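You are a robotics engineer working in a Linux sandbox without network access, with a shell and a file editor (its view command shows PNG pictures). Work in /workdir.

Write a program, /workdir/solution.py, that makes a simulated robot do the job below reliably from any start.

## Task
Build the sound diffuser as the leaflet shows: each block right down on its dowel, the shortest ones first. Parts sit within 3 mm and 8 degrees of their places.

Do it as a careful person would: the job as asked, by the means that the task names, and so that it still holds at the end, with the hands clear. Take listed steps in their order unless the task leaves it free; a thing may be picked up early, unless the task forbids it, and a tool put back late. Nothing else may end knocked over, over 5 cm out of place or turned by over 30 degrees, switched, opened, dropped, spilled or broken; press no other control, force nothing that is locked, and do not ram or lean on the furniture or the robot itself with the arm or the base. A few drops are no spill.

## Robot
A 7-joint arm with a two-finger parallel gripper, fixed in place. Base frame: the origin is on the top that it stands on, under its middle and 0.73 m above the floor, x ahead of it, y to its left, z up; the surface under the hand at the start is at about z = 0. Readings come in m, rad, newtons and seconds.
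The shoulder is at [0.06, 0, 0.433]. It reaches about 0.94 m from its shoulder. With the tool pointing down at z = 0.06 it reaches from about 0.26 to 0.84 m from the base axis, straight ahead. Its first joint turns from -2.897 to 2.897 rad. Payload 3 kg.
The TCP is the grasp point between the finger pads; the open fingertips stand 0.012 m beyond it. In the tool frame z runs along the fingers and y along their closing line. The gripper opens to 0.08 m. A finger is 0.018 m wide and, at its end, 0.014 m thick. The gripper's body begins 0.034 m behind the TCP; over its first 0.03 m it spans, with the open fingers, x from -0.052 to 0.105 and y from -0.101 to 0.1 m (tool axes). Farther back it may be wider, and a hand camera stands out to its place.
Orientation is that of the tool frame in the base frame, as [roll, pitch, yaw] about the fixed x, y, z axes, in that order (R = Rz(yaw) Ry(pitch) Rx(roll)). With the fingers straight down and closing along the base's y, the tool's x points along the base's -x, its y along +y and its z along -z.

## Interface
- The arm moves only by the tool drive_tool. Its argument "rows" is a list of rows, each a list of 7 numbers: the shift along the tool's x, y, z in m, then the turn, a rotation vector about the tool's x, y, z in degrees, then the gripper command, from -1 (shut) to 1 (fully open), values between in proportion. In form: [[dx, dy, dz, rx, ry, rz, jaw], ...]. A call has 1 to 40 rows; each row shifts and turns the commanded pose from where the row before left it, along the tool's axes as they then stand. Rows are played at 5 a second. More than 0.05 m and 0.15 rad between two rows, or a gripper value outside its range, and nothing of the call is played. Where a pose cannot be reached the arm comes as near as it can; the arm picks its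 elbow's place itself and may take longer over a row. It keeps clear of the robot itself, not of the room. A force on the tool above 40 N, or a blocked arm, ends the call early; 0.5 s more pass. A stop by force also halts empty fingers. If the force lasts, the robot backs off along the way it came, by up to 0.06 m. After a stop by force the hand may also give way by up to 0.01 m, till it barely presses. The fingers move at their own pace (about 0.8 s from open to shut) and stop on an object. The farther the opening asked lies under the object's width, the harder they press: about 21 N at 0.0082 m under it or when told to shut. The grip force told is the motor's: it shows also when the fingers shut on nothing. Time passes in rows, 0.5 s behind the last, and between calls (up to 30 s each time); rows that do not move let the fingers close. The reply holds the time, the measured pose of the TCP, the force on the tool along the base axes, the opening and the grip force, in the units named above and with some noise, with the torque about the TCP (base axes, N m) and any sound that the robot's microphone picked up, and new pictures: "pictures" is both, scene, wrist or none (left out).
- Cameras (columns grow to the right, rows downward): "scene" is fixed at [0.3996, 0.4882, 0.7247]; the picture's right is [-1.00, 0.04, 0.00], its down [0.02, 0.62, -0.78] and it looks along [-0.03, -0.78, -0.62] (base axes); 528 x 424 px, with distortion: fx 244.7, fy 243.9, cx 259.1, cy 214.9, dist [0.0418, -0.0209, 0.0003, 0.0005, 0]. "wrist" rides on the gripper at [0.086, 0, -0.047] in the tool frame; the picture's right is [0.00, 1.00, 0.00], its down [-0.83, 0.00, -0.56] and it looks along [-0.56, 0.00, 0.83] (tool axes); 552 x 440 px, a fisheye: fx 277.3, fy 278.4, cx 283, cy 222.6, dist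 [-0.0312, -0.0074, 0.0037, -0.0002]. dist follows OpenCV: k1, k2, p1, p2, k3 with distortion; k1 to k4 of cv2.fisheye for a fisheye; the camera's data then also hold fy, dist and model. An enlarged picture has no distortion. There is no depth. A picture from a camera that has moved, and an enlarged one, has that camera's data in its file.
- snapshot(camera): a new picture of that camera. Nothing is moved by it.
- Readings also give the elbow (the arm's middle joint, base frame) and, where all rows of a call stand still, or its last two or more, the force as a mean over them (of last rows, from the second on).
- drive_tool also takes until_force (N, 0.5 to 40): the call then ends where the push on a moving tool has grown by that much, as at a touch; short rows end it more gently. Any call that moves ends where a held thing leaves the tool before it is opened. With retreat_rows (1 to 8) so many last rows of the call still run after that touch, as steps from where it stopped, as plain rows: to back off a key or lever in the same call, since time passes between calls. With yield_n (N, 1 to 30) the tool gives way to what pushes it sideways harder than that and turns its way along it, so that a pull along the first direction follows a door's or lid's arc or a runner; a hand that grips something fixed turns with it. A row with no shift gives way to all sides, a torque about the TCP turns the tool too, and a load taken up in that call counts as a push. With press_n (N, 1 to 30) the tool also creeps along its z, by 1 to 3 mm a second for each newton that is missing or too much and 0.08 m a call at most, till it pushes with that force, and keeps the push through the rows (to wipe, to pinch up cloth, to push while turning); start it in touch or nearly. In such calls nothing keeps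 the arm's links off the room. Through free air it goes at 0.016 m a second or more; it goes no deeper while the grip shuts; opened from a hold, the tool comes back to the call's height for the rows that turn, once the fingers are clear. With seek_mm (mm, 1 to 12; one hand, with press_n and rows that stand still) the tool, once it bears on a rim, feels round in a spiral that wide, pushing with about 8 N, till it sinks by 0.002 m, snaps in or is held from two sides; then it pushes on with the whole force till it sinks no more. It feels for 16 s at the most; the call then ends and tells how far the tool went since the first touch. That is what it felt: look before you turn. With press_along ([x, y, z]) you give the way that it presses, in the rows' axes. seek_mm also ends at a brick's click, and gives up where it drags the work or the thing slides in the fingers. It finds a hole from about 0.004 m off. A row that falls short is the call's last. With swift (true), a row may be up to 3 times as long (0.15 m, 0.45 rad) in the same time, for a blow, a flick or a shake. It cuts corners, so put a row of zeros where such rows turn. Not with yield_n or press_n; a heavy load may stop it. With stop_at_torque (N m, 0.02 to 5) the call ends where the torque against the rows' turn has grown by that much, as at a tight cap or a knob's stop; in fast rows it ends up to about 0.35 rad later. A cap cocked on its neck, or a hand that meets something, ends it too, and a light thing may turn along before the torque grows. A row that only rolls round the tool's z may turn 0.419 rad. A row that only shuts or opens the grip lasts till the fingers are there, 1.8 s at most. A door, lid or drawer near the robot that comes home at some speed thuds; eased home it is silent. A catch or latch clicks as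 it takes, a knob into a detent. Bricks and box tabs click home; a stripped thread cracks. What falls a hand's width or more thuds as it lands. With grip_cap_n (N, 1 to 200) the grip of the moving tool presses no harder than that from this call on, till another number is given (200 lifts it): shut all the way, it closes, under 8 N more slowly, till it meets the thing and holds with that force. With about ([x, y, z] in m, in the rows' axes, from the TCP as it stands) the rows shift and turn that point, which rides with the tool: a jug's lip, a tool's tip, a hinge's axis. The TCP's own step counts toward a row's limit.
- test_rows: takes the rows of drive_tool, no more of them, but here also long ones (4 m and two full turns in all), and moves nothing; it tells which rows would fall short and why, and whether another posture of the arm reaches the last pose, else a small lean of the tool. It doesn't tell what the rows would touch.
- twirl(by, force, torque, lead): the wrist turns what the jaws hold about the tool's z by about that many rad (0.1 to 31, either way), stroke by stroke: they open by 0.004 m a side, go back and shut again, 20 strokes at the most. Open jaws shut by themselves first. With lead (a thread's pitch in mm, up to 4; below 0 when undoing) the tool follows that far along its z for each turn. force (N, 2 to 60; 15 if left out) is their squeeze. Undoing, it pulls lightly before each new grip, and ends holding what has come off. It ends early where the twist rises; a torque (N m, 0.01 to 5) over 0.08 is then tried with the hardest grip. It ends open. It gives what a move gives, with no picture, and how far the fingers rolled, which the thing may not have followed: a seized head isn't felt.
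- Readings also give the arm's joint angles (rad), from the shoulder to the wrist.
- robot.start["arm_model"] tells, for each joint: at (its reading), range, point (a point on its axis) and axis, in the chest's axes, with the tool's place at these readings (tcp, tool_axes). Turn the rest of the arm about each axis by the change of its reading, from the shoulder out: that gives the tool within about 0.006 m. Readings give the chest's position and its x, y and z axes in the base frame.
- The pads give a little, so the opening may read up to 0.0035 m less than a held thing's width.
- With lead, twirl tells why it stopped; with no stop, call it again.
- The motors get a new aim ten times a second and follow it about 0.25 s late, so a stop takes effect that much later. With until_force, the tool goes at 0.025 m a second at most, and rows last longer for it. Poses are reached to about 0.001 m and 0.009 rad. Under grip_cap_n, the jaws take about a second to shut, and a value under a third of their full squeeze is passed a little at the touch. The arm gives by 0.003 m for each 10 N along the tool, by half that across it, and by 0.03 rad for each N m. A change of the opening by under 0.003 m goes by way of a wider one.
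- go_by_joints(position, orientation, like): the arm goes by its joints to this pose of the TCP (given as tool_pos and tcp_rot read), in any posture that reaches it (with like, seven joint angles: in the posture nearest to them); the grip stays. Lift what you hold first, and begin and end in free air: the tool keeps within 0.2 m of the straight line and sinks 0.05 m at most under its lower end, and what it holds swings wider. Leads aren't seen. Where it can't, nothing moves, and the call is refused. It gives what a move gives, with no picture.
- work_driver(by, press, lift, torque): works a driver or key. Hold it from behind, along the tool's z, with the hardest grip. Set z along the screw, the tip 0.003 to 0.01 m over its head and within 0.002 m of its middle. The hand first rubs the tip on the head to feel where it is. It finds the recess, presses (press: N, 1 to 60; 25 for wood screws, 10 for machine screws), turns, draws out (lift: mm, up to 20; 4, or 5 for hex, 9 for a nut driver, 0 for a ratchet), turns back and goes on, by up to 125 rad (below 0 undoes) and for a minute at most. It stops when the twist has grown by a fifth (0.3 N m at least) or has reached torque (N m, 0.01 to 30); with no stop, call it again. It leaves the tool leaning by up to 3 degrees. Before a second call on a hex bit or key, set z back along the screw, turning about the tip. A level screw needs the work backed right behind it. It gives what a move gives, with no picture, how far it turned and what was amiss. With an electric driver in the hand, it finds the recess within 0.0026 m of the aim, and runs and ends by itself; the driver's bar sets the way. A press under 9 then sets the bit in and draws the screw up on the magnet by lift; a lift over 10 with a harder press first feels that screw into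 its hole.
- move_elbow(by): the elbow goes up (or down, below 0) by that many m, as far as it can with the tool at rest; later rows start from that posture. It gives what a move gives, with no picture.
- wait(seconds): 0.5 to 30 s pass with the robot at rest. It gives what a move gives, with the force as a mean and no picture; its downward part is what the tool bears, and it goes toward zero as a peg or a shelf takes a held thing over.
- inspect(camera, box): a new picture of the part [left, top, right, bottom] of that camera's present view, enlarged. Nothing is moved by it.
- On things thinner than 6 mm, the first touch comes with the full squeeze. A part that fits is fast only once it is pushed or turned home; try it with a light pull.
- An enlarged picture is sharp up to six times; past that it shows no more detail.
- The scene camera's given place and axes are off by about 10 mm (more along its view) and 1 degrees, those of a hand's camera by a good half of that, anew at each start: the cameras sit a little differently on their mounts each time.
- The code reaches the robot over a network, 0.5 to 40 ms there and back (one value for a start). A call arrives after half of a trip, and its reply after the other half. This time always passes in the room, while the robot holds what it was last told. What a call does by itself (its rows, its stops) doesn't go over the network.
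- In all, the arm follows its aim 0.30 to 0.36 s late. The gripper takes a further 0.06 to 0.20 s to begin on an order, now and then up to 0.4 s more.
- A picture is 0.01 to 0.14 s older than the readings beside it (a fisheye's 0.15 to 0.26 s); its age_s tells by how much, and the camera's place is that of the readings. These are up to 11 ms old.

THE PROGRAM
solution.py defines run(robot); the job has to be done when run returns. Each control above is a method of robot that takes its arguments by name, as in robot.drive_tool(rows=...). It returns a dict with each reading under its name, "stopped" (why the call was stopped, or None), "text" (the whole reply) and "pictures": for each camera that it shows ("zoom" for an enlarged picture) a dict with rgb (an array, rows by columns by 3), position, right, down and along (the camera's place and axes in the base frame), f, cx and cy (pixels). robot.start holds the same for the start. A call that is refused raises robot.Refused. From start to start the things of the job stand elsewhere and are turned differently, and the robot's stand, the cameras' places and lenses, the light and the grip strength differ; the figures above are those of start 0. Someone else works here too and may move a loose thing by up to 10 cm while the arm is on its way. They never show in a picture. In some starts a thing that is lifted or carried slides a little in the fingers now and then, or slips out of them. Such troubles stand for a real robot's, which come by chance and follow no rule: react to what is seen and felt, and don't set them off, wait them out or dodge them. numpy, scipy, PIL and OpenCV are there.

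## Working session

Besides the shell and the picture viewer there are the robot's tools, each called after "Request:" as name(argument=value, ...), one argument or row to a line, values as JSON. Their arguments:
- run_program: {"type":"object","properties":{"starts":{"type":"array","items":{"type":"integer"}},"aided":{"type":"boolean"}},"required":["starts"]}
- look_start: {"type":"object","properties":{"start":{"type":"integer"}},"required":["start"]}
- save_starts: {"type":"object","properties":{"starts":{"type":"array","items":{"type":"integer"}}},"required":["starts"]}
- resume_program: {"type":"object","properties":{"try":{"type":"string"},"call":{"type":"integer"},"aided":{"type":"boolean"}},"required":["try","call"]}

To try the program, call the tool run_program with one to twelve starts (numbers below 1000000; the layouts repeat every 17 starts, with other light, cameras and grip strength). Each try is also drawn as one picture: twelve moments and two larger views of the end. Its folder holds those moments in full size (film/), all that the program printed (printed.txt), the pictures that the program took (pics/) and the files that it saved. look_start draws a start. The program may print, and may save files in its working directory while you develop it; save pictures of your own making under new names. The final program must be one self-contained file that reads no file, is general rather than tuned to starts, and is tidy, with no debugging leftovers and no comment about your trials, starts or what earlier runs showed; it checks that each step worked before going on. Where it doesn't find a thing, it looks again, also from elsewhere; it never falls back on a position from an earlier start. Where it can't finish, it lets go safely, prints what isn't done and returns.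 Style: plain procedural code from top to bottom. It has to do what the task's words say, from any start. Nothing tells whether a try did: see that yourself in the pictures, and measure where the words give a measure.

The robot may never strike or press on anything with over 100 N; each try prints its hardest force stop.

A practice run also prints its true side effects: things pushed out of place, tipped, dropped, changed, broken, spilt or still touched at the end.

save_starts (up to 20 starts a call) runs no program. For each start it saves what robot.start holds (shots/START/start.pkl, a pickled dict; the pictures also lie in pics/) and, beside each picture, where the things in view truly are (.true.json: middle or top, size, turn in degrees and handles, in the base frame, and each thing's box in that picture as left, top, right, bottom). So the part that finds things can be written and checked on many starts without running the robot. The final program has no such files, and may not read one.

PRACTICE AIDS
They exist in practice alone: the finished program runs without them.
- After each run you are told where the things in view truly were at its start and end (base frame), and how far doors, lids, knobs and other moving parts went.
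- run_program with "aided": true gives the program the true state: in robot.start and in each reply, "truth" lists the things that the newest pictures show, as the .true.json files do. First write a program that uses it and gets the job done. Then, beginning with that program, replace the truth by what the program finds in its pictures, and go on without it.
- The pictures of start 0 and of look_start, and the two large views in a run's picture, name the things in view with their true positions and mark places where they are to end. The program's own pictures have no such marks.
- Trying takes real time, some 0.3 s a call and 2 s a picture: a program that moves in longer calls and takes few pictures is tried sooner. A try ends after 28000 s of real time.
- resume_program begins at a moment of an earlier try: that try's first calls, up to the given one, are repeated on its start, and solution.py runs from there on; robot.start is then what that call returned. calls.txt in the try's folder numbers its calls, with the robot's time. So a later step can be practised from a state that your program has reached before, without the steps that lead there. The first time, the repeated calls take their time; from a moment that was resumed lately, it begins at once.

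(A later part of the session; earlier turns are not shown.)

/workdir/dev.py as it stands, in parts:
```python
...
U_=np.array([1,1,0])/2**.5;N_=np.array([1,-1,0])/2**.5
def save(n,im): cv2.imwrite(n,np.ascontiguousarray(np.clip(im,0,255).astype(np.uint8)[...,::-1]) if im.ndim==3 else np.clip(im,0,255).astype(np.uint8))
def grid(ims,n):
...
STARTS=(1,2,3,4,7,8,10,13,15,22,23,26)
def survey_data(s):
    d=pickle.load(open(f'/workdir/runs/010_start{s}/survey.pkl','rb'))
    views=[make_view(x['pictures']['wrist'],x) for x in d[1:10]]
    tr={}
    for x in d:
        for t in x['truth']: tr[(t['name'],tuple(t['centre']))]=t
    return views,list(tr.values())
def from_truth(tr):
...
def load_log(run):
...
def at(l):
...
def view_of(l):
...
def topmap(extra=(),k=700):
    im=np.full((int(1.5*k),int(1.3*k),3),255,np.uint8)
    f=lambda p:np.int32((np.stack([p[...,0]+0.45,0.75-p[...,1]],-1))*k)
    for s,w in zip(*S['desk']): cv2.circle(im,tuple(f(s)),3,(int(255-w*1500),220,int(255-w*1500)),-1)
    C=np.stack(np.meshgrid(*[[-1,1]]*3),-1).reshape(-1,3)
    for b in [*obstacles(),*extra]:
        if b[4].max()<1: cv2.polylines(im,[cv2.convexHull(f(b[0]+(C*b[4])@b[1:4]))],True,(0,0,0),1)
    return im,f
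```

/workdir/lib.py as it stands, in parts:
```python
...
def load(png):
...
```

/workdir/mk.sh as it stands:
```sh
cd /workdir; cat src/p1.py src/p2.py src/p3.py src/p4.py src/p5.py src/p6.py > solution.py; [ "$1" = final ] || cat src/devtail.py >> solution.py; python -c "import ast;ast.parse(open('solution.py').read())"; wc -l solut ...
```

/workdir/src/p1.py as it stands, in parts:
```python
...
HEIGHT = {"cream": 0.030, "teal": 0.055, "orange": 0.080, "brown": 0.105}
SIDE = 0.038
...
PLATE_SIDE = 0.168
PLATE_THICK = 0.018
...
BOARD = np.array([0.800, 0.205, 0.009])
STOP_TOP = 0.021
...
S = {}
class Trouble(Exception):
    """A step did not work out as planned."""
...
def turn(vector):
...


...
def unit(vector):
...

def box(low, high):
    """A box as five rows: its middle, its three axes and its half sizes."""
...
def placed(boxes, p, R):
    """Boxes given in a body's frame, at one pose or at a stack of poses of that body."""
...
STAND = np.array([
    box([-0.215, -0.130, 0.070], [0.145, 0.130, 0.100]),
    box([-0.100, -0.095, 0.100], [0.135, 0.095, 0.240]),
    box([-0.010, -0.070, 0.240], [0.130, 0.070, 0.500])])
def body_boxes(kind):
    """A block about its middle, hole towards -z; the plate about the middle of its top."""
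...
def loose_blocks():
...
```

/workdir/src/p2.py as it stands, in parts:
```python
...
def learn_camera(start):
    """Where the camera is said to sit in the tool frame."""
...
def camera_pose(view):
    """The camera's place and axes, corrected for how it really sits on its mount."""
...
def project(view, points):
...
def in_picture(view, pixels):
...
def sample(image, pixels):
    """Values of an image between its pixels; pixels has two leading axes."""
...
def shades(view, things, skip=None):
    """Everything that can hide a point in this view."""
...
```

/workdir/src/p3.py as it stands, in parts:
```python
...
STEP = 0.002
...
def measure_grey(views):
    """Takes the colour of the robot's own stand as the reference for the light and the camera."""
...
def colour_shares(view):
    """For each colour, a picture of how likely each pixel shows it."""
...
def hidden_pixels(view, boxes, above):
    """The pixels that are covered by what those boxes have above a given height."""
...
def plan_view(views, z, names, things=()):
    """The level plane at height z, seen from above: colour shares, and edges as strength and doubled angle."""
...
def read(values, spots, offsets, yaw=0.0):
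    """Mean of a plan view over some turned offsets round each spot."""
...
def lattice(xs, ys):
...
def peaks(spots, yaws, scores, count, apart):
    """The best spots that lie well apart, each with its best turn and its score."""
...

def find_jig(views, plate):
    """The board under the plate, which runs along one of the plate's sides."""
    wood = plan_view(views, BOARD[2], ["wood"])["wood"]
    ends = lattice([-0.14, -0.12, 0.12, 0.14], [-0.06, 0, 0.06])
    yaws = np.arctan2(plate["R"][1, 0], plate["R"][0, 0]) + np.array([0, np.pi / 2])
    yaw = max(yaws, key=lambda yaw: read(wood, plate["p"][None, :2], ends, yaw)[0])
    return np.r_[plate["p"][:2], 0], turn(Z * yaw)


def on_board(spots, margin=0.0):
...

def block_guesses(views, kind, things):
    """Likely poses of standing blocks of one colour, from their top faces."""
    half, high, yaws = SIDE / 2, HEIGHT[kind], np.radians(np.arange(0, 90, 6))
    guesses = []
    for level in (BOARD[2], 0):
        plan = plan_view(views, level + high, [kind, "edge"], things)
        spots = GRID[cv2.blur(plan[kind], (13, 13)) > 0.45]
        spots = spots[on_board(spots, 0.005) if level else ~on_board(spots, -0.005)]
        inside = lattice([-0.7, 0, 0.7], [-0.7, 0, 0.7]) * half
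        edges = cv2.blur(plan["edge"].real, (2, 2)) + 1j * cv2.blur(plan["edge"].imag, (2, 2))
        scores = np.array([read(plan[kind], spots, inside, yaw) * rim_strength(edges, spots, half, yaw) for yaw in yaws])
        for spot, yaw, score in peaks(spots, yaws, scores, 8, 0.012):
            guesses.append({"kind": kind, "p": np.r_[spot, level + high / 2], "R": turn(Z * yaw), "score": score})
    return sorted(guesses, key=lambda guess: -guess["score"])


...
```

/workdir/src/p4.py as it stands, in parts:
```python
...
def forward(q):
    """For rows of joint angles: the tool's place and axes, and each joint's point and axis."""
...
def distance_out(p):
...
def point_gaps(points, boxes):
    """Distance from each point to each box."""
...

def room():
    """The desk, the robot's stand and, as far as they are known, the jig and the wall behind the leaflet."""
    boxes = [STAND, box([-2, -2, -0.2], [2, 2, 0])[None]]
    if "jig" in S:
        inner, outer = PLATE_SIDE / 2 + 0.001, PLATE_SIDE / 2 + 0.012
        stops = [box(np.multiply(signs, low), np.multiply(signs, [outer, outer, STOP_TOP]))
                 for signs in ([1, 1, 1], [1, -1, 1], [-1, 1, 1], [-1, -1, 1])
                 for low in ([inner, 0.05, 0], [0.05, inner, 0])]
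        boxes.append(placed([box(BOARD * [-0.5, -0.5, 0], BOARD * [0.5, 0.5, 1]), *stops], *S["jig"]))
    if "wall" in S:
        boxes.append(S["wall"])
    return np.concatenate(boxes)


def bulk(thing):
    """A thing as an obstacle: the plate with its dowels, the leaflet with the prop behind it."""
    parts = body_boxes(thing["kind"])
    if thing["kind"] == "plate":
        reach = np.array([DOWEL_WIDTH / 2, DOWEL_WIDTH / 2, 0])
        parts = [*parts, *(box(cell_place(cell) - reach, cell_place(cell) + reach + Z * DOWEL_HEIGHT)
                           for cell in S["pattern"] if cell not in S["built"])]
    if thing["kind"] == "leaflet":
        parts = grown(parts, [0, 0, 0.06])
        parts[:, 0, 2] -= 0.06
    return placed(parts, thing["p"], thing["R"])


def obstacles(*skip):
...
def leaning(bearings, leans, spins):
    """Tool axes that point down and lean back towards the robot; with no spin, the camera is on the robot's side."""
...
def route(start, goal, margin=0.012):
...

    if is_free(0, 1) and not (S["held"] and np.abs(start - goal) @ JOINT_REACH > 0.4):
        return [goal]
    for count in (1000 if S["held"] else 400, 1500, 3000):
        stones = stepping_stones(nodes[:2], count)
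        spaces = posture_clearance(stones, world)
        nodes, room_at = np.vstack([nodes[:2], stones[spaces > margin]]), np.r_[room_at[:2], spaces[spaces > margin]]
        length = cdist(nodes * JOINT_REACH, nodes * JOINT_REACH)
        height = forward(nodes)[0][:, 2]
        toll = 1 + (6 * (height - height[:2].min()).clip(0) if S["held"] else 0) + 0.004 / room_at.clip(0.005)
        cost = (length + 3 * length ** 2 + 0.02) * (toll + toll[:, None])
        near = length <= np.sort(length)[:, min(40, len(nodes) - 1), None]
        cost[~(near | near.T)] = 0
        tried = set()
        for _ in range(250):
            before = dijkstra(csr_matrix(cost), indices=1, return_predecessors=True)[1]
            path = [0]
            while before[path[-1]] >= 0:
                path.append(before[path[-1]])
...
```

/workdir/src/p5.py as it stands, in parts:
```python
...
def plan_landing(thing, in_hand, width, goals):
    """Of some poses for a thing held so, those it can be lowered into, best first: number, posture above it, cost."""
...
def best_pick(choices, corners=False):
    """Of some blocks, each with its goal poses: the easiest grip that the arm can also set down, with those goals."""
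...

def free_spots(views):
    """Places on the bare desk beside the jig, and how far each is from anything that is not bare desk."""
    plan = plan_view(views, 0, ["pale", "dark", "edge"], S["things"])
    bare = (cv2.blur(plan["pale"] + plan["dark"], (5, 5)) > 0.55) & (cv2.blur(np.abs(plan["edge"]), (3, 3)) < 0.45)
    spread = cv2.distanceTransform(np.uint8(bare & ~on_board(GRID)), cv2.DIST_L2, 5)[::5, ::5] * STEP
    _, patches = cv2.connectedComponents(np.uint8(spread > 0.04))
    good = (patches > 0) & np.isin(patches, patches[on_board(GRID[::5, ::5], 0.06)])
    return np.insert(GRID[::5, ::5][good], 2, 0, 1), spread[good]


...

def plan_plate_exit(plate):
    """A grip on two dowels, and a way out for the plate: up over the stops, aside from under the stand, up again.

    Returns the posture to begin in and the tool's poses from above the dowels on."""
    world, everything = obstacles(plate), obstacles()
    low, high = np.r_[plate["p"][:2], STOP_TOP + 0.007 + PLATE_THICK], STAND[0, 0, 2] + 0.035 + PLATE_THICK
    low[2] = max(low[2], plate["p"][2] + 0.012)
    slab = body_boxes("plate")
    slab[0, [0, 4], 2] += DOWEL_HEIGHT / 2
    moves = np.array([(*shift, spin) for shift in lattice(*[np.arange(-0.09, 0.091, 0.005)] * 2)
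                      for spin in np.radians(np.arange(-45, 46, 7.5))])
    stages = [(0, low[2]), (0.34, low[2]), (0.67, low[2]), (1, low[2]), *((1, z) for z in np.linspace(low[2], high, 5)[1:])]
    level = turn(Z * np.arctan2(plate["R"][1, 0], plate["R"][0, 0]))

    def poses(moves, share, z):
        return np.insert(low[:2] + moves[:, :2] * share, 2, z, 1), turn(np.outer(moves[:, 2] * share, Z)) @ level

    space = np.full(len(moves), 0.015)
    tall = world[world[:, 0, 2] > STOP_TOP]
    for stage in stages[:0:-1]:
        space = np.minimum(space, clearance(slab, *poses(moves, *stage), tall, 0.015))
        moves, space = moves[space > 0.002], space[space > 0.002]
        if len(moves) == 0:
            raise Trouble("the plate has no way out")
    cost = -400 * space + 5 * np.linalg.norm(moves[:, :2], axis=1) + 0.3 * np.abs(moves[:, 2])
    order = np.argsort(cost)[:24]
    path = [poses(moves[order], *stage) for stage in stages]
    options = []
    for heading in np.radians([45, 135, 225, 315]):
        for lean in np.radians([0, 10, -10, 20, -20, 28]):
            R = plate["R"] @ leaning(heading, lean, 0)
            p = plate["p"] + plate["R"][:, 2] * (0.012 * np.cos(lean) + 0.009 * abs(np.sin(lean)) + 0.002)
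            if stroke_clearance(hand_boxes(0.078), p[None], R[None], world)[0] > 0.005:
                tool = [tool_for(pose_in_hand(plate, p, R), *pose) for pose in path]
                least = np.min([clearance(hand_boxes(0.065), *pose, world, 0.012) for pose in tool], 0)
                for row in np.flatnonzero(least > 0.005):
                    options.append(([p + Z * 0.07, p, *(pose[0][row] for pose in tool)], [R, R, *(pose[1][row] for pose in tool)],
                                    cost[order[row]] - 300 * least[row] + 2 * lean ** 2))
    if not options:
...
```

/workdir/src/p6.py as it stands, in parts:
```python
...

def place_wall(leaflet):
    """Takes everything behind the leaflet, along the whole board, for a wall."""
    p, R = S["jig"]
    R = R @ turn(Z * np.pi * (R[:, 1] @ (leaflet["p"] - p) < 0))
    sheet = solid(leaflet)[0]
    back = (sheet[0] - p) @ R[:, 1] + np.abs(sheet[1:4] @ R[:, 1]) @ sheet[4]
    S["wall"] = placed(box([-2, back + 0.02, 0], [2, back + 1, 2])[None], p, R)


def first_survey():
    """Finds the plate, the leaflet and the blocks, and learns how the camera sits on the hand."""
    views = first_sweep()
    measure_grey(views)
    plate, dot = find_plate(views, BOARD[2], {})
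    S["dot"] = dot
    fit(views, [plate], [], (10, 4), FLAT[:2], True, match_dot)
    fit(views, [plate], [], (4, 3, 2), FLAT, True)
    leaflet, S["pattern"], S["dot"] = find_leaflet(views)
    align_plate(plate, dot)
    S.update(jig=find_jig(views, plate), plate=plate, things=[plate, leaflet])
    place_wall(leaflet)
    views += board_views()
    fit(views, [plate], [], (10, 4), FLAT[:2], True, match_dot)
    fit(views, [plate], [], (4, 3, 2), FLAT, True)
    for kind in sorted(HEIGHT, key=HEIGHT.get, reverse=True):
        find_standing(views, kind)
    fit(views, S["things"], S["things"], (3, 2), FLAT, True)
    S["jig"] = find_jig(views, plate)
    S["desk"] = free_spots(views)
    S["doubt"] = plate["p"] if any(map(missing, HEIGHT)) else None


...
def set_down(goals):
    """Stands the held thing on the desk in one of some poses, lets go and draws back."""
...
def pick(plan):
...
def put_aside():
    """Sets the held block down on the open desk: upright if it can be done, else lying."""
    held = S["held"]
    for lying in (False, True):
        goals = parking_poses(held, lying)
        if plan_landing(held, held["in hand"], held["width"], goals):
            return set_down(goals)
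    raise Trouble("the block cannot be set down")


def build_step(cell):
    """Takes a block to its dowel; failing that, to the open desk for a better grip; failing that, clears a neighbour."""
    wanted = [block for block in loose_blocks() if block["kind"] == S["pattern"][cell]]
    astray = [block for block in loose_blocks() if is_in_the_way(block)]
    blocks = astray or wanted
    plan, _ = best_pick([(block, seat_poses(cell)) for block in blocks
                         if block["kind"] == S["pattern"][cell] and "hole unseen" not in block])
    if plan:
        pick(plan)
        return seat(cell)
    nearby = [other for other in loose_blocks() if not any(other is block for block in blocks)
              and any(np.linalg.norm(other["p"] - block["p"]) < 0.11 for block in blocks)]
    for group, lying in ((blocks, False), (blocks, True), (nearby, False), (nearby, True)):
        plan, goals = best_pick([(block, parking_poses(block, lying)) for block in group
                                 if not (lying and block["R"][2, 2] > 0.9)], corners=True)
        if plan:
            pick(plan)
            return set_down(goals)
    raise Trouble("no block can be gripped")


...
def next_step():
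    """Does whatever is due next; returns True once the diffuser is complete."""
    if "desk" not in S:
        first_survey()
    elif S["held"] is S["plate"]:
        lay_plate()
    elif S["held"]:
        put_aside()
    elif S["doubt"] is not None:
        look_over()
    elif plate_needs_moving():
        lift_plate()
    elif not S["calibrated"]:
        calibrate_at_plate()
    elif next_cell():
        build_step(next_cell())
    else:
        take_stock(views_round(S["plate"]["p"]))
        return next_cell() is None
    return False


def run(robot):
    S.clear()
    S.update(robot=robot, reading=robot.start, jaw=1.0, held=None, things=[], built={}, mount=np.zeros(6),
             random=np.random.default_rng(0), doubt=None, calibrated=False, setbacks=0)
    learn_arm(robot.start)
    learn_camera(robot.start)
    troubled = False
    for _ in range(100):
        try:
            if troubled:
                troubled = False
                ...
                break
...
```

```bash
cd /workdir && cut -c1-190 runs/016_start8/printed.txt | head -48; sed -n 128,140p runs/016_start8/calls.txt | tr '\n' ';'; cat > t20.py <<'E'
PARTS=['p1','p2','p3','p4','p5','p6']
exec(open('dev.py').read())
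L=load_log('016_start8'); print(list(L))
ks=list(L)[-4:]
save('v/a.png',grid([at(L[k])['rgb'] for k in ks]+[cv2.resize(cv2.imread(f)[...,::-1],(552,440)) for f in sorted(__import__('glob').glob('runs/016_start8/film/*'))[-3:-1]],3))
for k in ks: print(k,L[k]['reading']['tool_pos'],L[k]['reading']['tcp_rot'],L[k]['reading']['joint angles'])
print(S['wall'])
print([t for t in L[ks[-1]]['truth'] if 'block' not in t['name']])
E
python t20.py
```

```text
#37 t=57 SURVEY 15 blocks; mount [ 1.9  -1.75 -4.08] [-0.36  0.13 -0.35] min agrees 0.52
  plate [ 159.41 -184.42] -134.76 agrees 0.85 of 163 err [0.4 0.6 1. ] yaw 0.2 tilt 0/0.0
  before grip err [0.4 0.6 1. ] yaw 0.2 tilt 0/0.0 agrees 0.85
#49 t=102 SET DOWN [0.33, 0.3, 0.018]
  route 6
  #59 drive_tool z=0.0355 w=0.0642 F=[-0.2, 1.1, -3.5]: stopped in row 13: touch 
  let go #59 t=119 bottom 0.5
  plate [330.4  299.71] -45.59 agrees 0.84 of 797 err [ 0.4 -0.3  1. ] yaw -0.6 tilt 0/0.0
#73 t=140 mount [ 1.31 -1.65 -4.3 ] [-0.34  0.17 -0.12]
#73 t=140 PICK cream [0.322, 0.075, 0.024] head -42 lean 0 w 38/58 rise 0.05 cost 2.6 [ 0.3  0.4  0.   3.   0.  -0.3 -2.1]
  hole {1: [1.0]} up 1.00
  before grip err [0.4 0.5 0. ] yaw -0.6 tilt 0/0.0 agrees 0.77
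  in hand [-0.76  0.4  13.3 ] w 0.0375
#81 t=160 SEAT (0, 3)
  held [-0.2  -0.21 12.62] agrees 0.92 err [-0.2  0.   0.9] yaw -0.6 tilt 0/0.2
  plate [329.4  300.21] -45.61 agrees 0.89 of 154 err [-0.6  0.2  1. ] yaw -0.6 tilt 0/0.0
  #87 drive_tool z=0.0465 w=0.0375 F=[0.5, 0.4, 1.0]: stopped in row 13: touch 
  let go #87 t=171 bottom 18.9
#91 t=176 PICK cream [0.271, 0.024, 0.024] head 134 lean 10 w 38/58 rise 0.05 cost 4.0 [ 0.5  0.4 -0.1  2.9  1.8  0.2 -0.6]
  hole {1: [1.0099999904632568]} up 1.00
  before grip err [-0.5 -0.   0. ] yaw 0.1 tilt 0/0.0 agrees 0.76
  in hand [-3.1   0.04 15.19] w 0.0371
#100 t=193 SEAT (1, 0)
  held [-2.78 -0.22 14.77] agrees 0.91 err [-0.1 -0.   0.3] yaw 0.2 tilt 0/0.4
  plate [328.94 299.99] -45.27 agrees 0.95 of 151 err [-0.1 -0.   1. ] yaw -0.3 tilt 0/0.0
  #106 drive_tool z=0.0487 w=0.0371 F=[-0.4, 0.8, 0.0]: stopped in row 14: touch 
  let go #106 t=206 bottom 18.7
#110 t=210 PICK cream [0.22, -0.027, 0.024] head -2 lean 0 w 54/74 rise 0.06 cost 7.0 [-1.   0.4  0.4  2.9 -2.4  0.2 -1.3]
  hole {1: [1.0099999904632568]} up 1.00
  before grip err [-0.5  0.3  0. ] yaw 0.5 tilt 0/0.0 agrees 0.80
  in hand [-0.71 -0.01 14.4 ] w 0.0530
#119 t=229 SET DOWN [0.51, 0.18, 0.015]
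  held [-0.33 -0.04 13.66] agrees 0.77 err [ 0.2 -0.6  0.6] yaw -0.4 tilt 0/0.6
  #126 drive_tool z=0.0298 w=0.0530 F=[-0.1, -0.3, 0.3]: stopped in row 13: touch 
  let go #126 t=242 bottom 1.1
#128 t=245 PICK cream [0.51, 0.18, 0.015] head 142 lean 0 w 38/58 rise 0.05 cost 1.9 [0.4 0.6 0.  2.4 0.  0.2 1. ]
  hole {1: [1.0299999713897705]} up 1.00
  #133 drive_tool z=0.0596 w=0.0575 F=[-0.1, -1.4, -0.1]: stopped in row 6: the force on the tool passed its limit at 40 N (the readings are from after the stop); the commanded pose is now t
Setback: the hand met something on its way.
  #135 go_by_joints z=0.1592 w=0.0575 F=[0.0, 0.1, -0.4]: the force on the tool passed its limit at 40 N (the readings are from after the stop); the commanded pose is now the measured one 
  #135 posture off by 2.08 [ 0.43  0.25  0.01  2.48  0.02  0.23 -3.59] [ 0.33  0.38  0.06  2.46  0.03  0.2  -1.51]
Setback: the arm met something on its way.
  #136 drive_tool z=0.1870 w=0.0575 F=[-2.9, -2.2, 1.2]: stopped in row 9: touch 
  #140 go_by_joints z=0.2222 w=0.0575 F=[-1.5, -0.1, 0.7]: the force on the tool passed its limit at 40 N (the readings are from after the stop); the commanded pose is now the measured one 
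  #140 posture off by 0.42 [ 0.35  0.24 -0.    2.4  -0.11  0.45 -2.15] [ 0.35  0.21 -0.01  2.46 -0.04  0.39 -1.74]
Setback: the arm met something on its way.
  #141 go_by_joints z=0.2234 w=0.0575 F=[-0.2, -0.2, 0.7]: the force on the tool passed its limit at 40 N (the readings are from after the stop); the commanded pose is now the measured one 
  #141 posture off by 1.22 [ 0.34  0.27  0.    2.24 -0.02  0.74 -3.24] [ 0.28  0.22  0.04  2.43 -0.02  0.44 -2.02]
128 245.1 s drive_tool;129 247.4 s drive_tool;130 251.5 s go_by_joints;131 252.5 s wait;132 252.5 s snapshot;133 254.6 s drive_tool;134 257.0 s drive_tool;135 261.5 s go_by_joints;136 263.8 s drive_tool;137 266.8 s go_by_joints;138 267.8 s wait;139 267.9 s snapshot;140 271.1 s go_by_joints;[4, 7, 10, 13, 16, 19, 22, 25, 28, 31, 34, 37, 43, 57, 64, 67, 70, 73, 77, 84, 91, 96, 103, 110, 115, 124, 132, 139, 145, 148, 152]
139 [0.496, 0.1814, 0.2245] [-3.123, 0.092, -2.682] [0.454, 0.141, -0.058, 2.559, -0.014, 0.347, -0.047]
145 [0.5066, 0.1693, 0.1961] [2.96, -0.07, 1.597] [0.372, 0.234, -0.005, 2.59, 0.038, 0.124, 1.881]
148 [0.5175, 0.1538, 0.2333] [-3.072, 0.112, -2.046] [0.33, 0.136, -0.003, 2.545, 0.084, 0.333, -0.843]
152 [0.5409, 0.1332, 0.2209] [-3.071, 0.019, -0.997] [0.248, 0.213, 0.021, 2.447, 0.086, 0.421, -1.953]
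[[[ 0.65 -0.69  1.  ]
  [-0.71 -0.7   0.  ]
  [ 0.7  -0.71  0.  ]
  [ 0.    0.    1.  ]
  [ 2.    0.49  1.  ]]]
[{'name': 'diffuser leaflet', 'centre': [0.46, -0.118, 0.148], 'size': [0.42, 0.115, 0.296], 'yaw': -135.0, 'tilt': 0, 'foot_top_z': [0.0, 0.296]}, {'name': 'iron', 'centre': [0.792, 0.325, 0.166], 'size': [0.28, 0.115, 0.151], 'yaw': -135.0, 'tilt': 0, 'foot_top_z': [0.09, 0.241], 'handles': [[0.785, 0.318, 0.219]]}]
```

View /workdir/v/a.png

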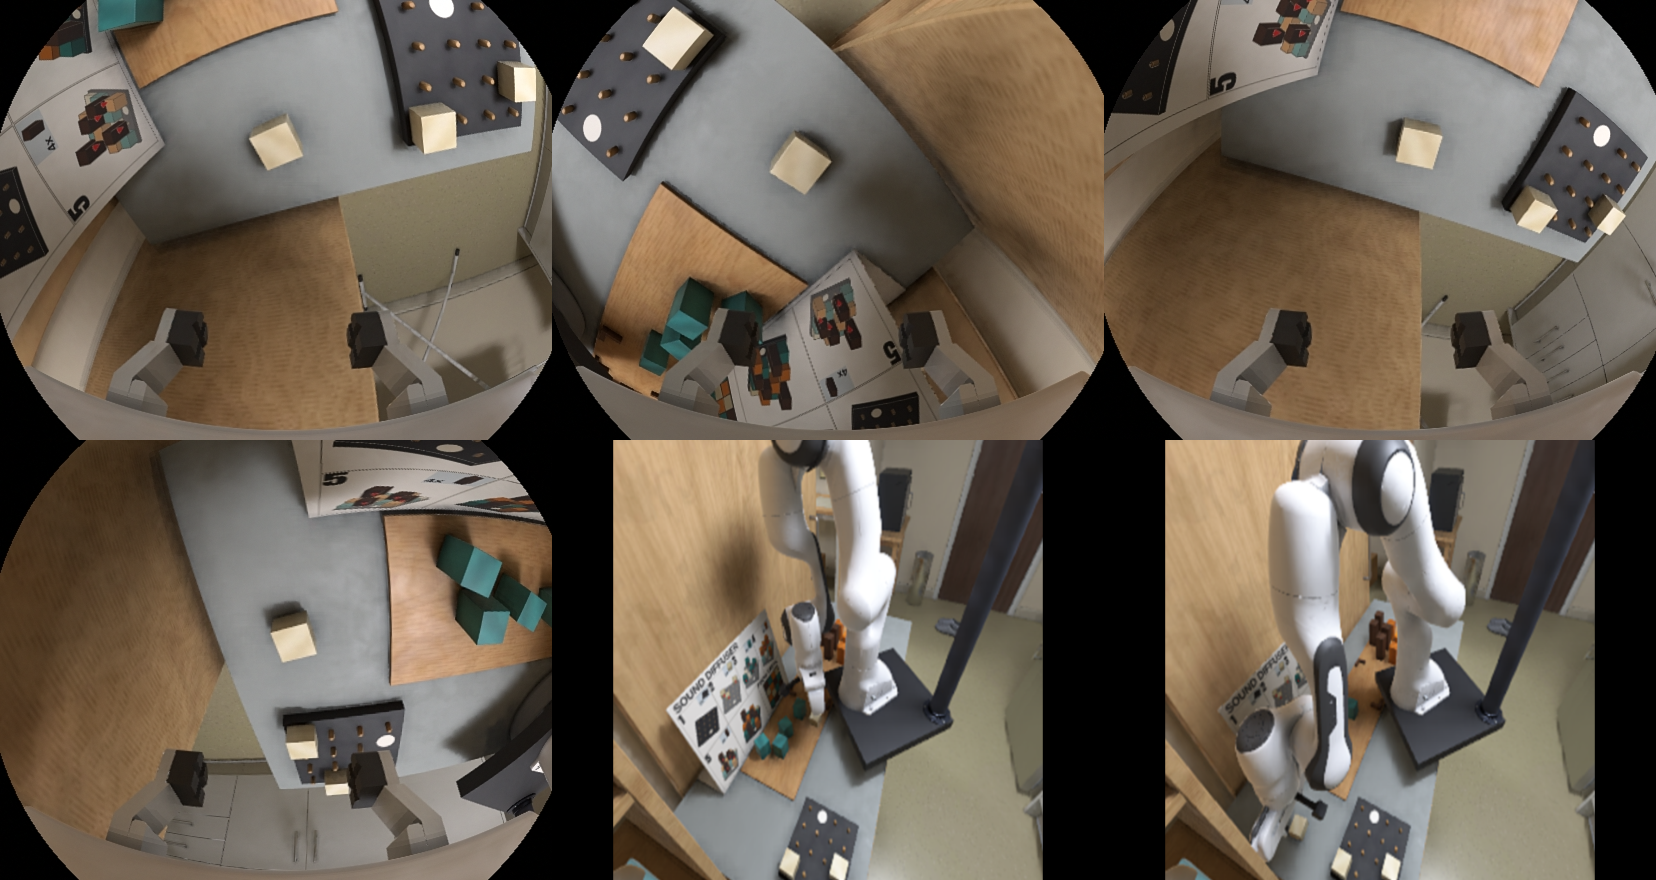

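```bash
cd /workdir && cat > t21.py <<'E'
PARTS=['p1','p2','p3','p4','p5','p6']
exec(open('dev.py').read())
L=load_log('016_start8'); at(L[43]); views=[view_of(L[k]) for k in L if k<=37]
def rgbplan(views,z):
    u,n=np.meshgrid(np.arange(-0.9,0.9,.002),np.arange(0.7,-0.4,-.002))
    P=u[...,None]*U_+n[...,None]*N_+Z*z
    tot=np.zeros(P.shape);w=np.zeros(P.shape[:2])+1e-6
    for v in views:
        px=project(v,P); k=in_picture(v,px)*np.clip(unit(camera_pose(v)[0]-P)[...,2]*2.5-0.7,0,1)*(1-sample(hidden_pixels(v,shades(v,[]),z),px))
        tot+=sample(v['rgb'],px)*k[...,None];w+=k
    im=np.ascontiguousarray(tot/w[...,None]*1.3)
    for x in range(0,900,50): cv2.line(im,(x,0),(x,8),(255,0,0));cv2.putText(im,'%.1f'%(x*.002-.9),(x,18),0,.35,(255,255,0))
    for y in range(0,550,50): cv2.line(im,(0,y),(8,y),(255,0,0));cv2.putText(im,'%.1f'%(.7-y*.002),(10,y+4),0,.35,(255,255,0))
    return im
save('v/a.png',np.vstack([rgbplan(views,0),np.hstack([cv2.resize(views[i]['rgb'],(300,240)) for i in (0,1,6)]),np.hstack([cv2.resize(views[i]['rgb'],(300,240)) for i in (7,10,11)])]))
E
python t21.py
```

```text
(no output)
```

View /workdir/v/a.png

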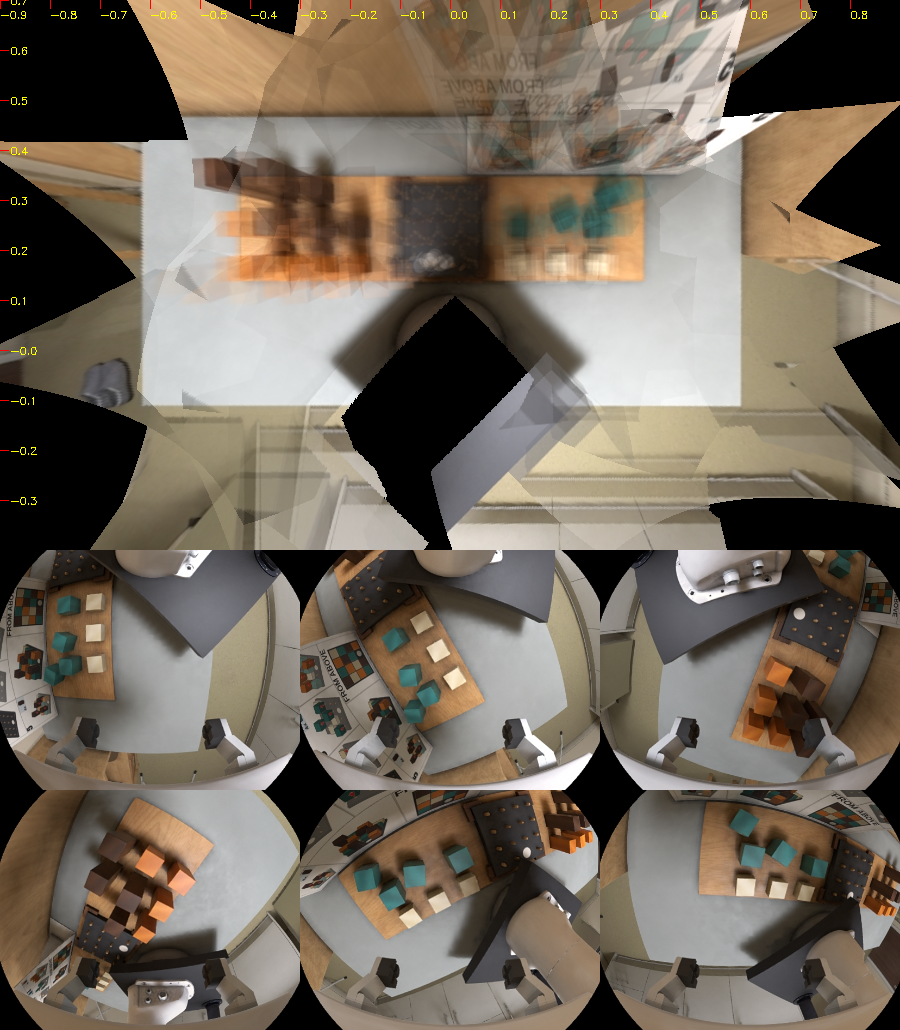

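```bash
cd /workdir && python - <<'E'
s=open('src/p3.py').read()
a=s.index('def find_jig'); b=s.index('def block_guesses')
s=s[:a]+'''def heading(R):
    return np.arctan2(R[1, 0], R[0, 0])


def find_jig(views, plate):
    """The board under the plate, which runs along one of the plate's sides: x along it, y away from the robot."""
    wood = plan_view(views, BOARD[2], ["wood"])["wood"]
    ends = lattice([-0.14, -0.12, 0.12, 0.14], [-0.06, 0, 0.06])
    yaw = max(heading(plate["R"]) + np.array([0, np.pi / 2]), key=lambda yaw: read(wood, plate["p"][None, :2], ends, yaw)[0])
    return np.r_[plate["p"][:2], 0], turn(Z * (yaw + np.pi * (turn(Z * yaw)[:, 1] @ plate["p"] < 0)))


def off_board(spots):
    """How far each spot is outside the board; below zero on it."""
    p, R = S["jig"]
    return (np.abs((spots[..., :2] - p[:2]) @ R[:2, :2]) - BOARD[:2] / 2).max(-1)


def find_desk(views):
    """The desk's near and far corner in the jig's frame, from the first long edges round the board,
    and boxes for the wall behind it and for any wooden furniture at its ends."""
    p, R = S["jig"]
    plan = plan_view(views, 0, ["edge", "wood"], S["things"])
    edges = cv2.blur((plan["edge"] * np.exp(-2j * heading(R))).real, (3, 3))
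    corners = np.zeros((2, 2))
    for end, axis in np.ndindex(2, 2):
        steps = (2 * end - 1) * (BOARD[axis] / 2 + np.arange(0.03, 0.4, STEP))
        line = np.insert(np.linspace(*[(-0.3, 0.1), (-0.55, 0.55)][axis], 60)[:, None], axis, 0, 1)
        strength = read((edges * (1 - 2 * axis)).clip(0), p[:2] + np.outer(steps, R[:2, axis]), line, heading(R))
        corners[end, axis] = steps[np.argmax(strength > max(0.6 * strength.max(), 0.1))]
    walls = [box([-2, corners[1, 1], 0], [2, 2, 2])]
    across = np.arange(*corners[:, 1], 0.01)
    for edge in corners[:, 0]:
        beyond = lattice(edge + np.sign(edge) * np.array([0.02, 0.03, 0.04]), [0, 0.02, 0.04])
        wooden = read(plan["wood"], p[:2] + np.outer(across, R[:2, 1]), beyond, heading(R)) > 0.4
        if wooden.any():
            walls.append(box([edge, across[wooden.argmax()] - 0.01, 0], [2 * np.sign(edge), 2, 2]))
    return corners, placed(walls, p, R)


'''+s[b:]
s=s.replace("spots = spots[on_board(spots, 0.005) if level else ~on_board(spots, -0.005)]","spots = spots[off_board(spots) < 0.005 if level else off_board(spots) > -0.005]")
open('src/p3.py','w').write(s)
E
cat > t22.py <<'E'
PARTS=['p1','p2','p3','p4','p5','p6']
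exec(open('dev.py').read())
def rep(views):
    S['jig']=find_jig(views,S['plate'])
    c,w=find_desk(views); p,R=S['jig']
    print('u',(c[:,0]*(R[:,0]@U_)+p@U_).round(3).tolist(),'n',(c[:,1]+p@N_).round(3).tolist(),[(round(b[0]@U_,1),round(b[0]@N_-b[4,1],3)) for b in w])
for r in ('013_start8','016_start8'):
    L=load_log(r); at(L[43]); views=[view_of(L[k]) for k in L if k<=37]; rep(views)
S0=dict(S)
for s in STARTS:
    d=pickle.load(open(f'/workdir/runs/010_start{s}/survey.pkl','rb'))
    S['mount']=np.zeros(6); S['reading']=d[0]; learn_camera(d[0])
    views,tr=survey_data(s); measure_grey(views)
    S['plate']=dict(kind='plate',p=np.array([.159,-.185,.027]),R=turn(Z*np.pi/4))
    S['things']=[S['plate'],S0['things'][1]]+from_truth(tr)
    print(s,end=' '); rep(views)
E
python t22.py
```

```text
u [0.578, -0.612] n [-0.107, 0.464] [(np.float64(-0.0), np.float64(0.464)), (np.float64(1.3), np.float64(0.18))]
u [0.578, -0.612] n [-0.107, 0.464] [(np.float64(-0.0), np.float64(0.464)), (np.float64(1.3), np.float64(0.181))]
1 u [0.574, -0.61] n [-0.109, 0.46] [(np.float64(-0.0), np.float64(0.46)), (np.float64(1.3), np.float64(0.081))]
2 u [0.578, -0.616] n [-0.109, 0.464] [(np.float64(-0.0), np.float64(0.464)), (np.float64(1.3), np.float64(0.091))]
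3 u [0.58, -0.638] n [-0.113, 0.47] [(np.float64(-0.0), np.float64(0.47)), (np.float64(1.3), np.float64(0.077))]
4 u [0.578, -0.606] n [-0.099, 0.46] [(np.float64(-0.0), np.float64(0.46)), (np.float64(1.3), np.float64(0.091))]
7 u [0.582, -0.604] n [-0.105, 0.462] [(np.float64(-0.0), np.float64(0.462)), (np.float64(1.3), np.float64(0.095))]
8 u [0.574, -0.606] n [-0.105, 0.46] [(np.float64(-0.0), np.float64(0.46)), (np.float64(1.3), np.float64(0.095))]
10 u [0.578, -0.614] n [-0.103, 0.462] [(np.float64(-0.0), np.float64(0.462)), (np.float64(1.3), np.float64(0.077))]
13 u [0.576, -0.59] n [-0.103, 0.452] [(np.float64(-0.0), np.float64(0.452)), (np.float64(1.3), np.float64(0.087))]
15 u [0.578, -0.612] n [-0.111, 0.462] [(np.float64(-0.0), np.float64(0.462)), (np.float64(1.3), np.float64(0.099))]
22 u [0.58, -0.592] n [-0.097, 0.46] [(np.float64(-0.0), np.float64(0.46)), (np.float64(1.3), np.float64(0.083))]
23 u [0.582, -0.614] n [-0.109, 0.468] [(np.float64(-0.0), np.float64(0.468)), (np.float64(1.3), np.float64(0.091))]
26 u [0.574, -0.596] n [-0.103, 0.46] [(np.float64(-0.0), np.float64(0.46)), (np.float64(1.3), np.float64(0.087))]
```

```bash
cd /workdir && cat > t23.py <<'E'
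exec(open('t21.py').read().split("save(")[0])
S0=dict(S); ims=[]
for s in (8,13):
    d=pickle.load(open(f'/workdir/runs/010_start{s}/survey.pkl','rb'))
    S['mount']=np.zeros(6); S['reading']=d[0]; learn_camera(d[0])
    views,tr=survey_data(s); measure_grey(views)
    ims.append(np.hstack([rgbplan(views,0)[55:495,450:],views[-1]['rgb'],colour_shares(views[-1])['wood'][...,None].repeat(3,2)*255]))
save('v/a.png',np.vstack(ims))
E
python t23.py
```

```text
(no output)
```

View /workdir/v/a.png

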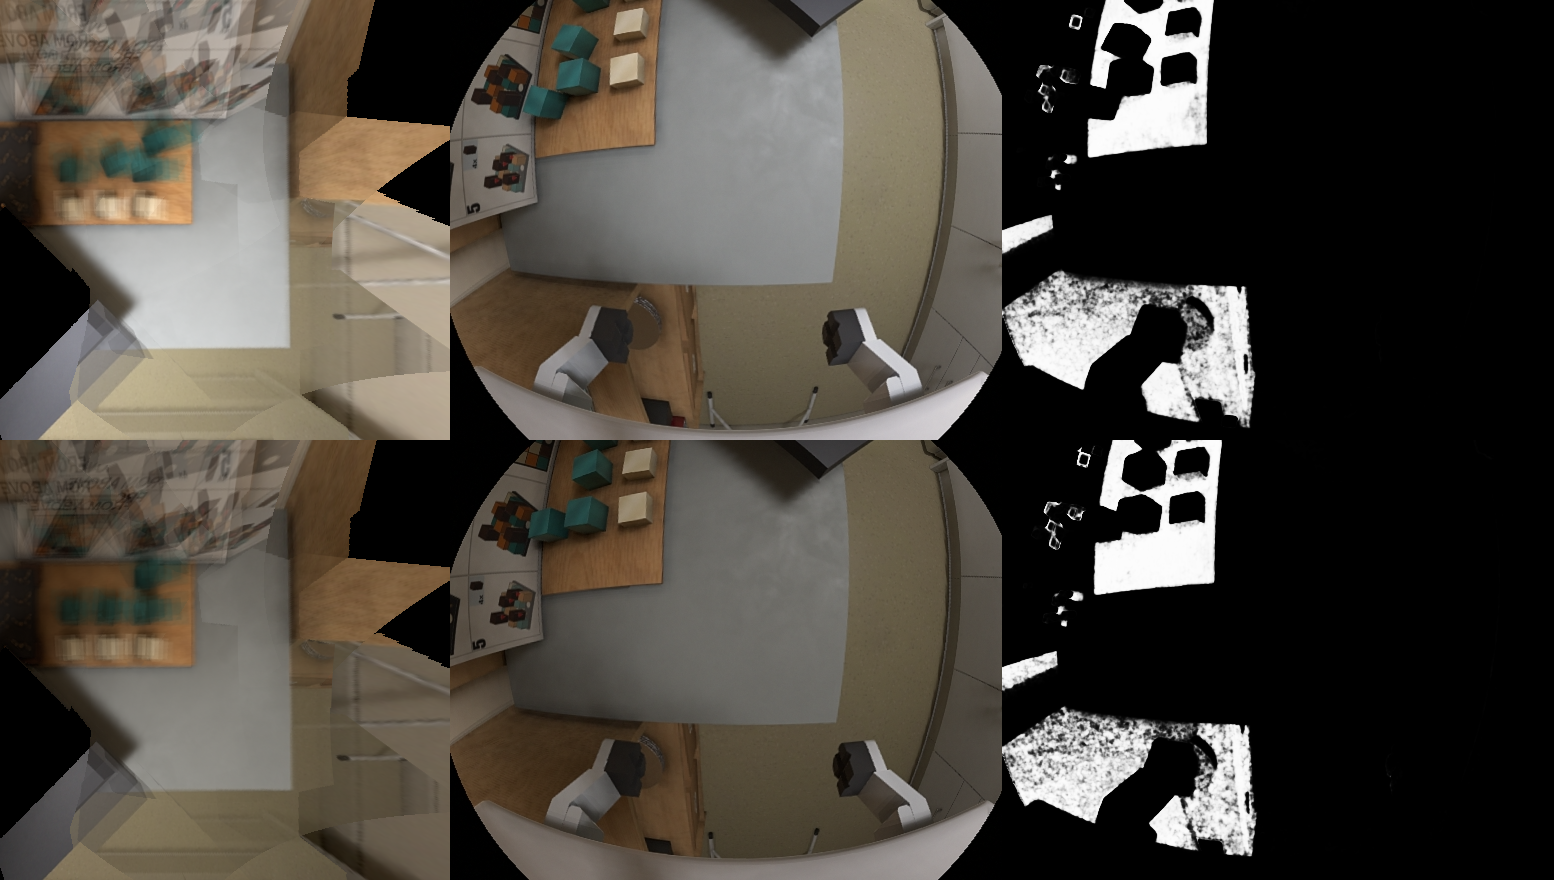

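```bash
cd /workdir && python - <<'E'
s=open('src/p3.py').read()
a=s.index('def find_desk'); b=s.index('def block_guesses')
s=s[:a]+'''def find_desk(views):
    """The desk's near and far corner in the jig's frame, from the first long edges round the board."""
    p, R = S["jig"]
    edges = cv2.blur((plan_view(views, 0, ["edge"], S["things"])["edge"] * np.exp(-2j * heading(R))).real, (3, 3))
    corners = np.zeros((2, 2))
    for end, axis in np.ndindex(2, 2):
        steps = (2 * end - 1) * (BOARD[axis] / 2 + np.arange(0.03, 0.4, STEP))
        line = np.insert(np.linspace(*[(-0.3, 0.1), (-0.55, 0.55)][axis], 60)[:, None], axis, 0, 1)
        strength = read((edges * (1 - 2 * axis)).clip(0), p[:2] + np.outer(steps, R[:2, axis]), line, heading(R))
        if strength.max() < 0.1:
            raise Trouble("the desk's edges were not found")
        corners[end, axis] = steps[np.argmax(strength > 0.6 * strength.max())]
    return corners


'''+s[b:]
open('src/p3.py','w').write(s)

s=open('src/p4.py').read()
a=s.index('def room():'); b=s.index('def bulk')
s=s[:a]+'''def room():
    """The robot's stand, the desk, the jig, and walls for whatever stands behind the desk and at its ends."""
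    inner, outer = PLATE_SIDE / 2 + 0.001, PLATE_SIDE / 2 + 0.012
    stops = [box(np.multiply(signs, low), np.multiply(signs, [outer, outer, STOP_TOP]))
             for signs in ([1, 1, 1], [1, -1, 1], [-1, 1, 1], [-1, -1, 1])
             for low in ([inner, 0.05, 0], [0.05, inner, 0])]
    (left, _), (right, back) = S["desk"]
    walls = [box([-2, back, 0], [2, 2, 2]), box([-2, -2, 0], [left, 2, 2]), box([right, -2, 0], [2, 2, 2])]
    level = [box([-2, -2, -0.2], [2, 2, 0]), box(BOARD * [-0.5, -0.5, 0], BOARD * [0.5, 0.5, 1])]
    return np.concatenate([STAND, placed([*level, *stops, *walls], *S["jig"])])


def from_desk_edge(spots):
    p, R = S["jig"]
    local = (spots[..., :2] - p[:2]) @ R[:2, :2]
    return np.minimum(local - S["desk"][0], S["desk"][1] - local).min(-1)


'''+s[b:]
s=s.replace('''        height = forward(nodes)[0][:, 2]
        toll = 1 + (6 * (height - height[:2].min()).clip(0) if S["held"] else 0) + 0.004 / room_at.clip(0.005)
''','''        toll = 1 + 0.004 / room_at.clip(0.005)
        if S["held"]:
            p = forward(nodes)[0]
            toll += 6 * (p[:, 2] - p[:2, 2].min()).clip(0) + 20 * (0.12 - from_desk_edge(p)).clip(0)
''')
open('src/p4.py','w').write(s)

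s=open('src/p5.py').read()
a=s.index('def free_spots'); b=s.index('def plan_plate_exit')
s=s[:a]+'''def desk_spots():
    p, R = S["jig"]
    return p + lattice(*(np.arange(low, high, 0.01) for low, high in S["desk"].T)) @ R[:, :2].T


def elbow_room(spots, above, *skip):
    """Level distance from each spot to the nearest thing that stands higher than a given height."""
    world = obstacles(*skip)
    world = world[world[:, 0, 2] + (np.abs(world[:, 1:4, 2]) * world[:, 4]).sum(1) > above]
    return np.min([point_gaps(spots * [1, 1, 0] + Z * z, world).min(1) for z in (0.02, 0.085)], 0)


def building_site(plate):
    """A place on the desk with room for the plate and for the hand all round it, near the first blocks."""
    spots = desk_spots()
    spots = spots[(off_board(spots) > PLATE_SIDE / 2 + 0.014) & (from_desk_edge(spots) > PLATE_SIDE / 2 + 0.02)
                  & (elbow_room(spots, 0.015, plate) > PLATE_SIDE * 0.75)]
    if len(spots) == 0:
        raise Trouble("there is no free place to build on")
    first = min(loose_blocks(), key=lambda block: HEIGHT[block["kind"]])
    cost = (0.5 * np.linalg.norm(spots - first["p"], axis=1) + 3 * (0.17 - from_desk_edge(spots)).clip(0)
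            + 5 * (0.21 - elbow_room(spots, 0.05, plate)).clip(0) + 3 * (np.abs(distance_out(spots) - 0.43) - 0.08).clip(0))
    return spots[cost.argmin()] + Z * PLATE_THICK


def parking_spots(block):
    """The best few places, on the desk or the board, where a block can be set down and taken again from any side."""
    spots, size = desk_spots(), np.linalg.norm(body_boxes(block["kind"])[0, 4, 1:]) + 0.004
    spots[:, 2] = np.where(off_board(spots) < 0, BOARD[2], 0)
    beside_plate = np.abs((spots - S["plate"]["p"]) @ S["plate"]["R"][:, :2]).max(1) - PLATE_SIDE / 2
    spots = spots[(np.abs(off_board(spots)) > size) & (from_desk_edge(spots) > size + 0.03)
                  & (beside_plate > size + 0.02) & (elbow_room(spots, 0.015, block) > size + 0.02)]
    cost = (0.5 * np.linalg.norm(spots - block["p"], axis=1) + 3 * (0.12 - from_desk_edge(spots)).clip(0)
            + 8 * (0.13 - elbow_room(spots, 0.025, block)).clip(0) + 3 * (np.abs(distance_out(spots) - 0.43) - 0.1).clip(0))
    return [spot for spot, _, _ in peaks(spots, [0], np.exp(-cost)[None], 4, 0.06)]


def parking_poses(block, spot, lying):
    spins = [turn(Z * angle) @ S["jig"][1] for angle in np.radians(np.arange(0, 360, 30))]
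    if lying:
        return [(spot + Z * SIDE / 2, spin @ turn(Y * np.pi / 2) @ turn(Z * quarter * np.pi / 2))
                for spin in spins[::3] for quarter in range(4)]
    return [(spot + Z * HEIGHT[block["kind"]] / 2, spin) for spin in spins]


'''+s[b:]
s=s.replace('turn(Z * np.arctan2(plate["R"][1, 0], plate["R"][0, 0]))','turn(Z * heading(plate["R"]))').replace('for heading in np.radians([45, 135, 225, 315]):','for diagonal in np.radians([45, 135, 225, 315]):').replace('leaning(heading, lean, 0)','leaning(diagonal, lean, 0)')
open('src/p5.py','w').write(s)

s=open('src/p6.py').read()
a=s.index('def place_wall'); b=s.index('def first_survey')
s=s[:a]+s[b:]
s=s.replace('    place_wall(leaflet)\n','    S["desk"] = find_desk(views)\n').replace('    S["desk"] = free_spots(views)\n','    S["desk"] = find_desk(views)\n    S["surveyed"] = True\n').replace('if "desk" not in S:','if not S["surveyed"]:').replace('calibrated=False,','surveyed=False, calibrated=False,')
s=s.replace('''    for lying in (False, True):
        goals = parking_poses(held, lying)
        if plan_landing(held, held["in hand"], held["width"], goals):
            return set_down(goals)
''','''    for lying in (False, True):
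        for spot in parking_spots(held):
            goals = parking_poses(held, spot, lying)
            if plan_landing(held, held["in hand"], held["width"], goals):
                return set_down(goals)
''')
s=s.replace('''        plan, goals = best_pick([(block, parking_poses(block, lying)) for block in group
                                 if not (lying and block["R"][2, 2] > 0.9)], corners=True)
        if plan:
            pick(plan)
            return set_down(goals)
''','''        choices = [[(block, parking_poses(block, spot, lying)) for spot in parking_spots(block)]
                   for block in group if not (lying and block["R"][2, 2] > 0.9)]
        for rank in range(4):
            plan, goals = best_pick([options[rank] for options in choices if rank < len(options)], corners=True)
            if plan:
                pick(plan)
                return set_down(goals)
''')
open('src/p6.py','w').write(s)
s=open('dev.py').read()
s=s.replace("    for s,w in zip(*S['desk']): cv2.circle(im,tuple(f(s)),3,(int(255-w*1500),220,int(255-w*1500)),-1)\n","    for s in desk_spots(): cv2.circle(im,tuple(f(s)),1,(150,220,150),-1)\n")
open('dev.py','w').write(s)
E
cat > t22.py <<'E'
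PARTS=['p1','p2','p3','p4','p5','p6']
exec(open('dev.py').read())
def rep(views):
    S['jig']=find_jig(views,S['plate'])
    c=S['desk']=find_desk(views); p,R=S['jig']
    print('u',(c[:,0]*(R[:,0]@U_)+p@U_).round(3).tolist(),'n',(c[:,1]+p@N_).round(3).tolist())
for r in ('013_start8','016_start8'):
    L=load_log(r); at(L[43]); views=[view_of(L[k]) for k in L if k<=37]; rep(views[:7]); rep(views)
site=building_site(S['plate']); print(site,site@U_,site@N_)
S['plate']['p']=site
im,f=topmap()
for b in loose_blocks()[::4]:
    t=time.time();sp=parking_spots(b); print(b['kind'],[(round(float(s@U_),2),round(float(s@N_),2)) for s in sp],time.time()-t)
    for s in sp: cv2.circle(im,tuple(f(s)),8,(255,0,0),2)
save('v/a.png',im[150:1000])
E
python t22.py
```

```text
u [0.578, -0.612] n [-0.107, 0.464]
u [0.578, -0.612] n [-0.107, 0.464]
u [0.578, -0.612] n [-0.109, 0.464]
u [0.578, -0.612] n [-0.107, 0.464]
[0.3  0.24 0.02] 0.3878713979322547 0.042231244648815516
brown [(-0.35, 0.02), (-0.48, 0.12), (-0.44, 0.07), (-0.41, 0.01)] 0.0599057674407959
orange [(-0.35, 0.02), (-0.41, 0.04), (-0.47, 0.16), (-0.46, 0.08)] 0.05881857872009277
teal [(0.45, 0.23), (-0.35, 0.02), (-0.41, 0.04), (-0.45, 0.09)] 0.060651540756225586
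cream [(0.45, 0.23), (-0.35, 0.02), (-0.41, 0.04), (-0.45, 0.09)] 0.06458044052124023
```

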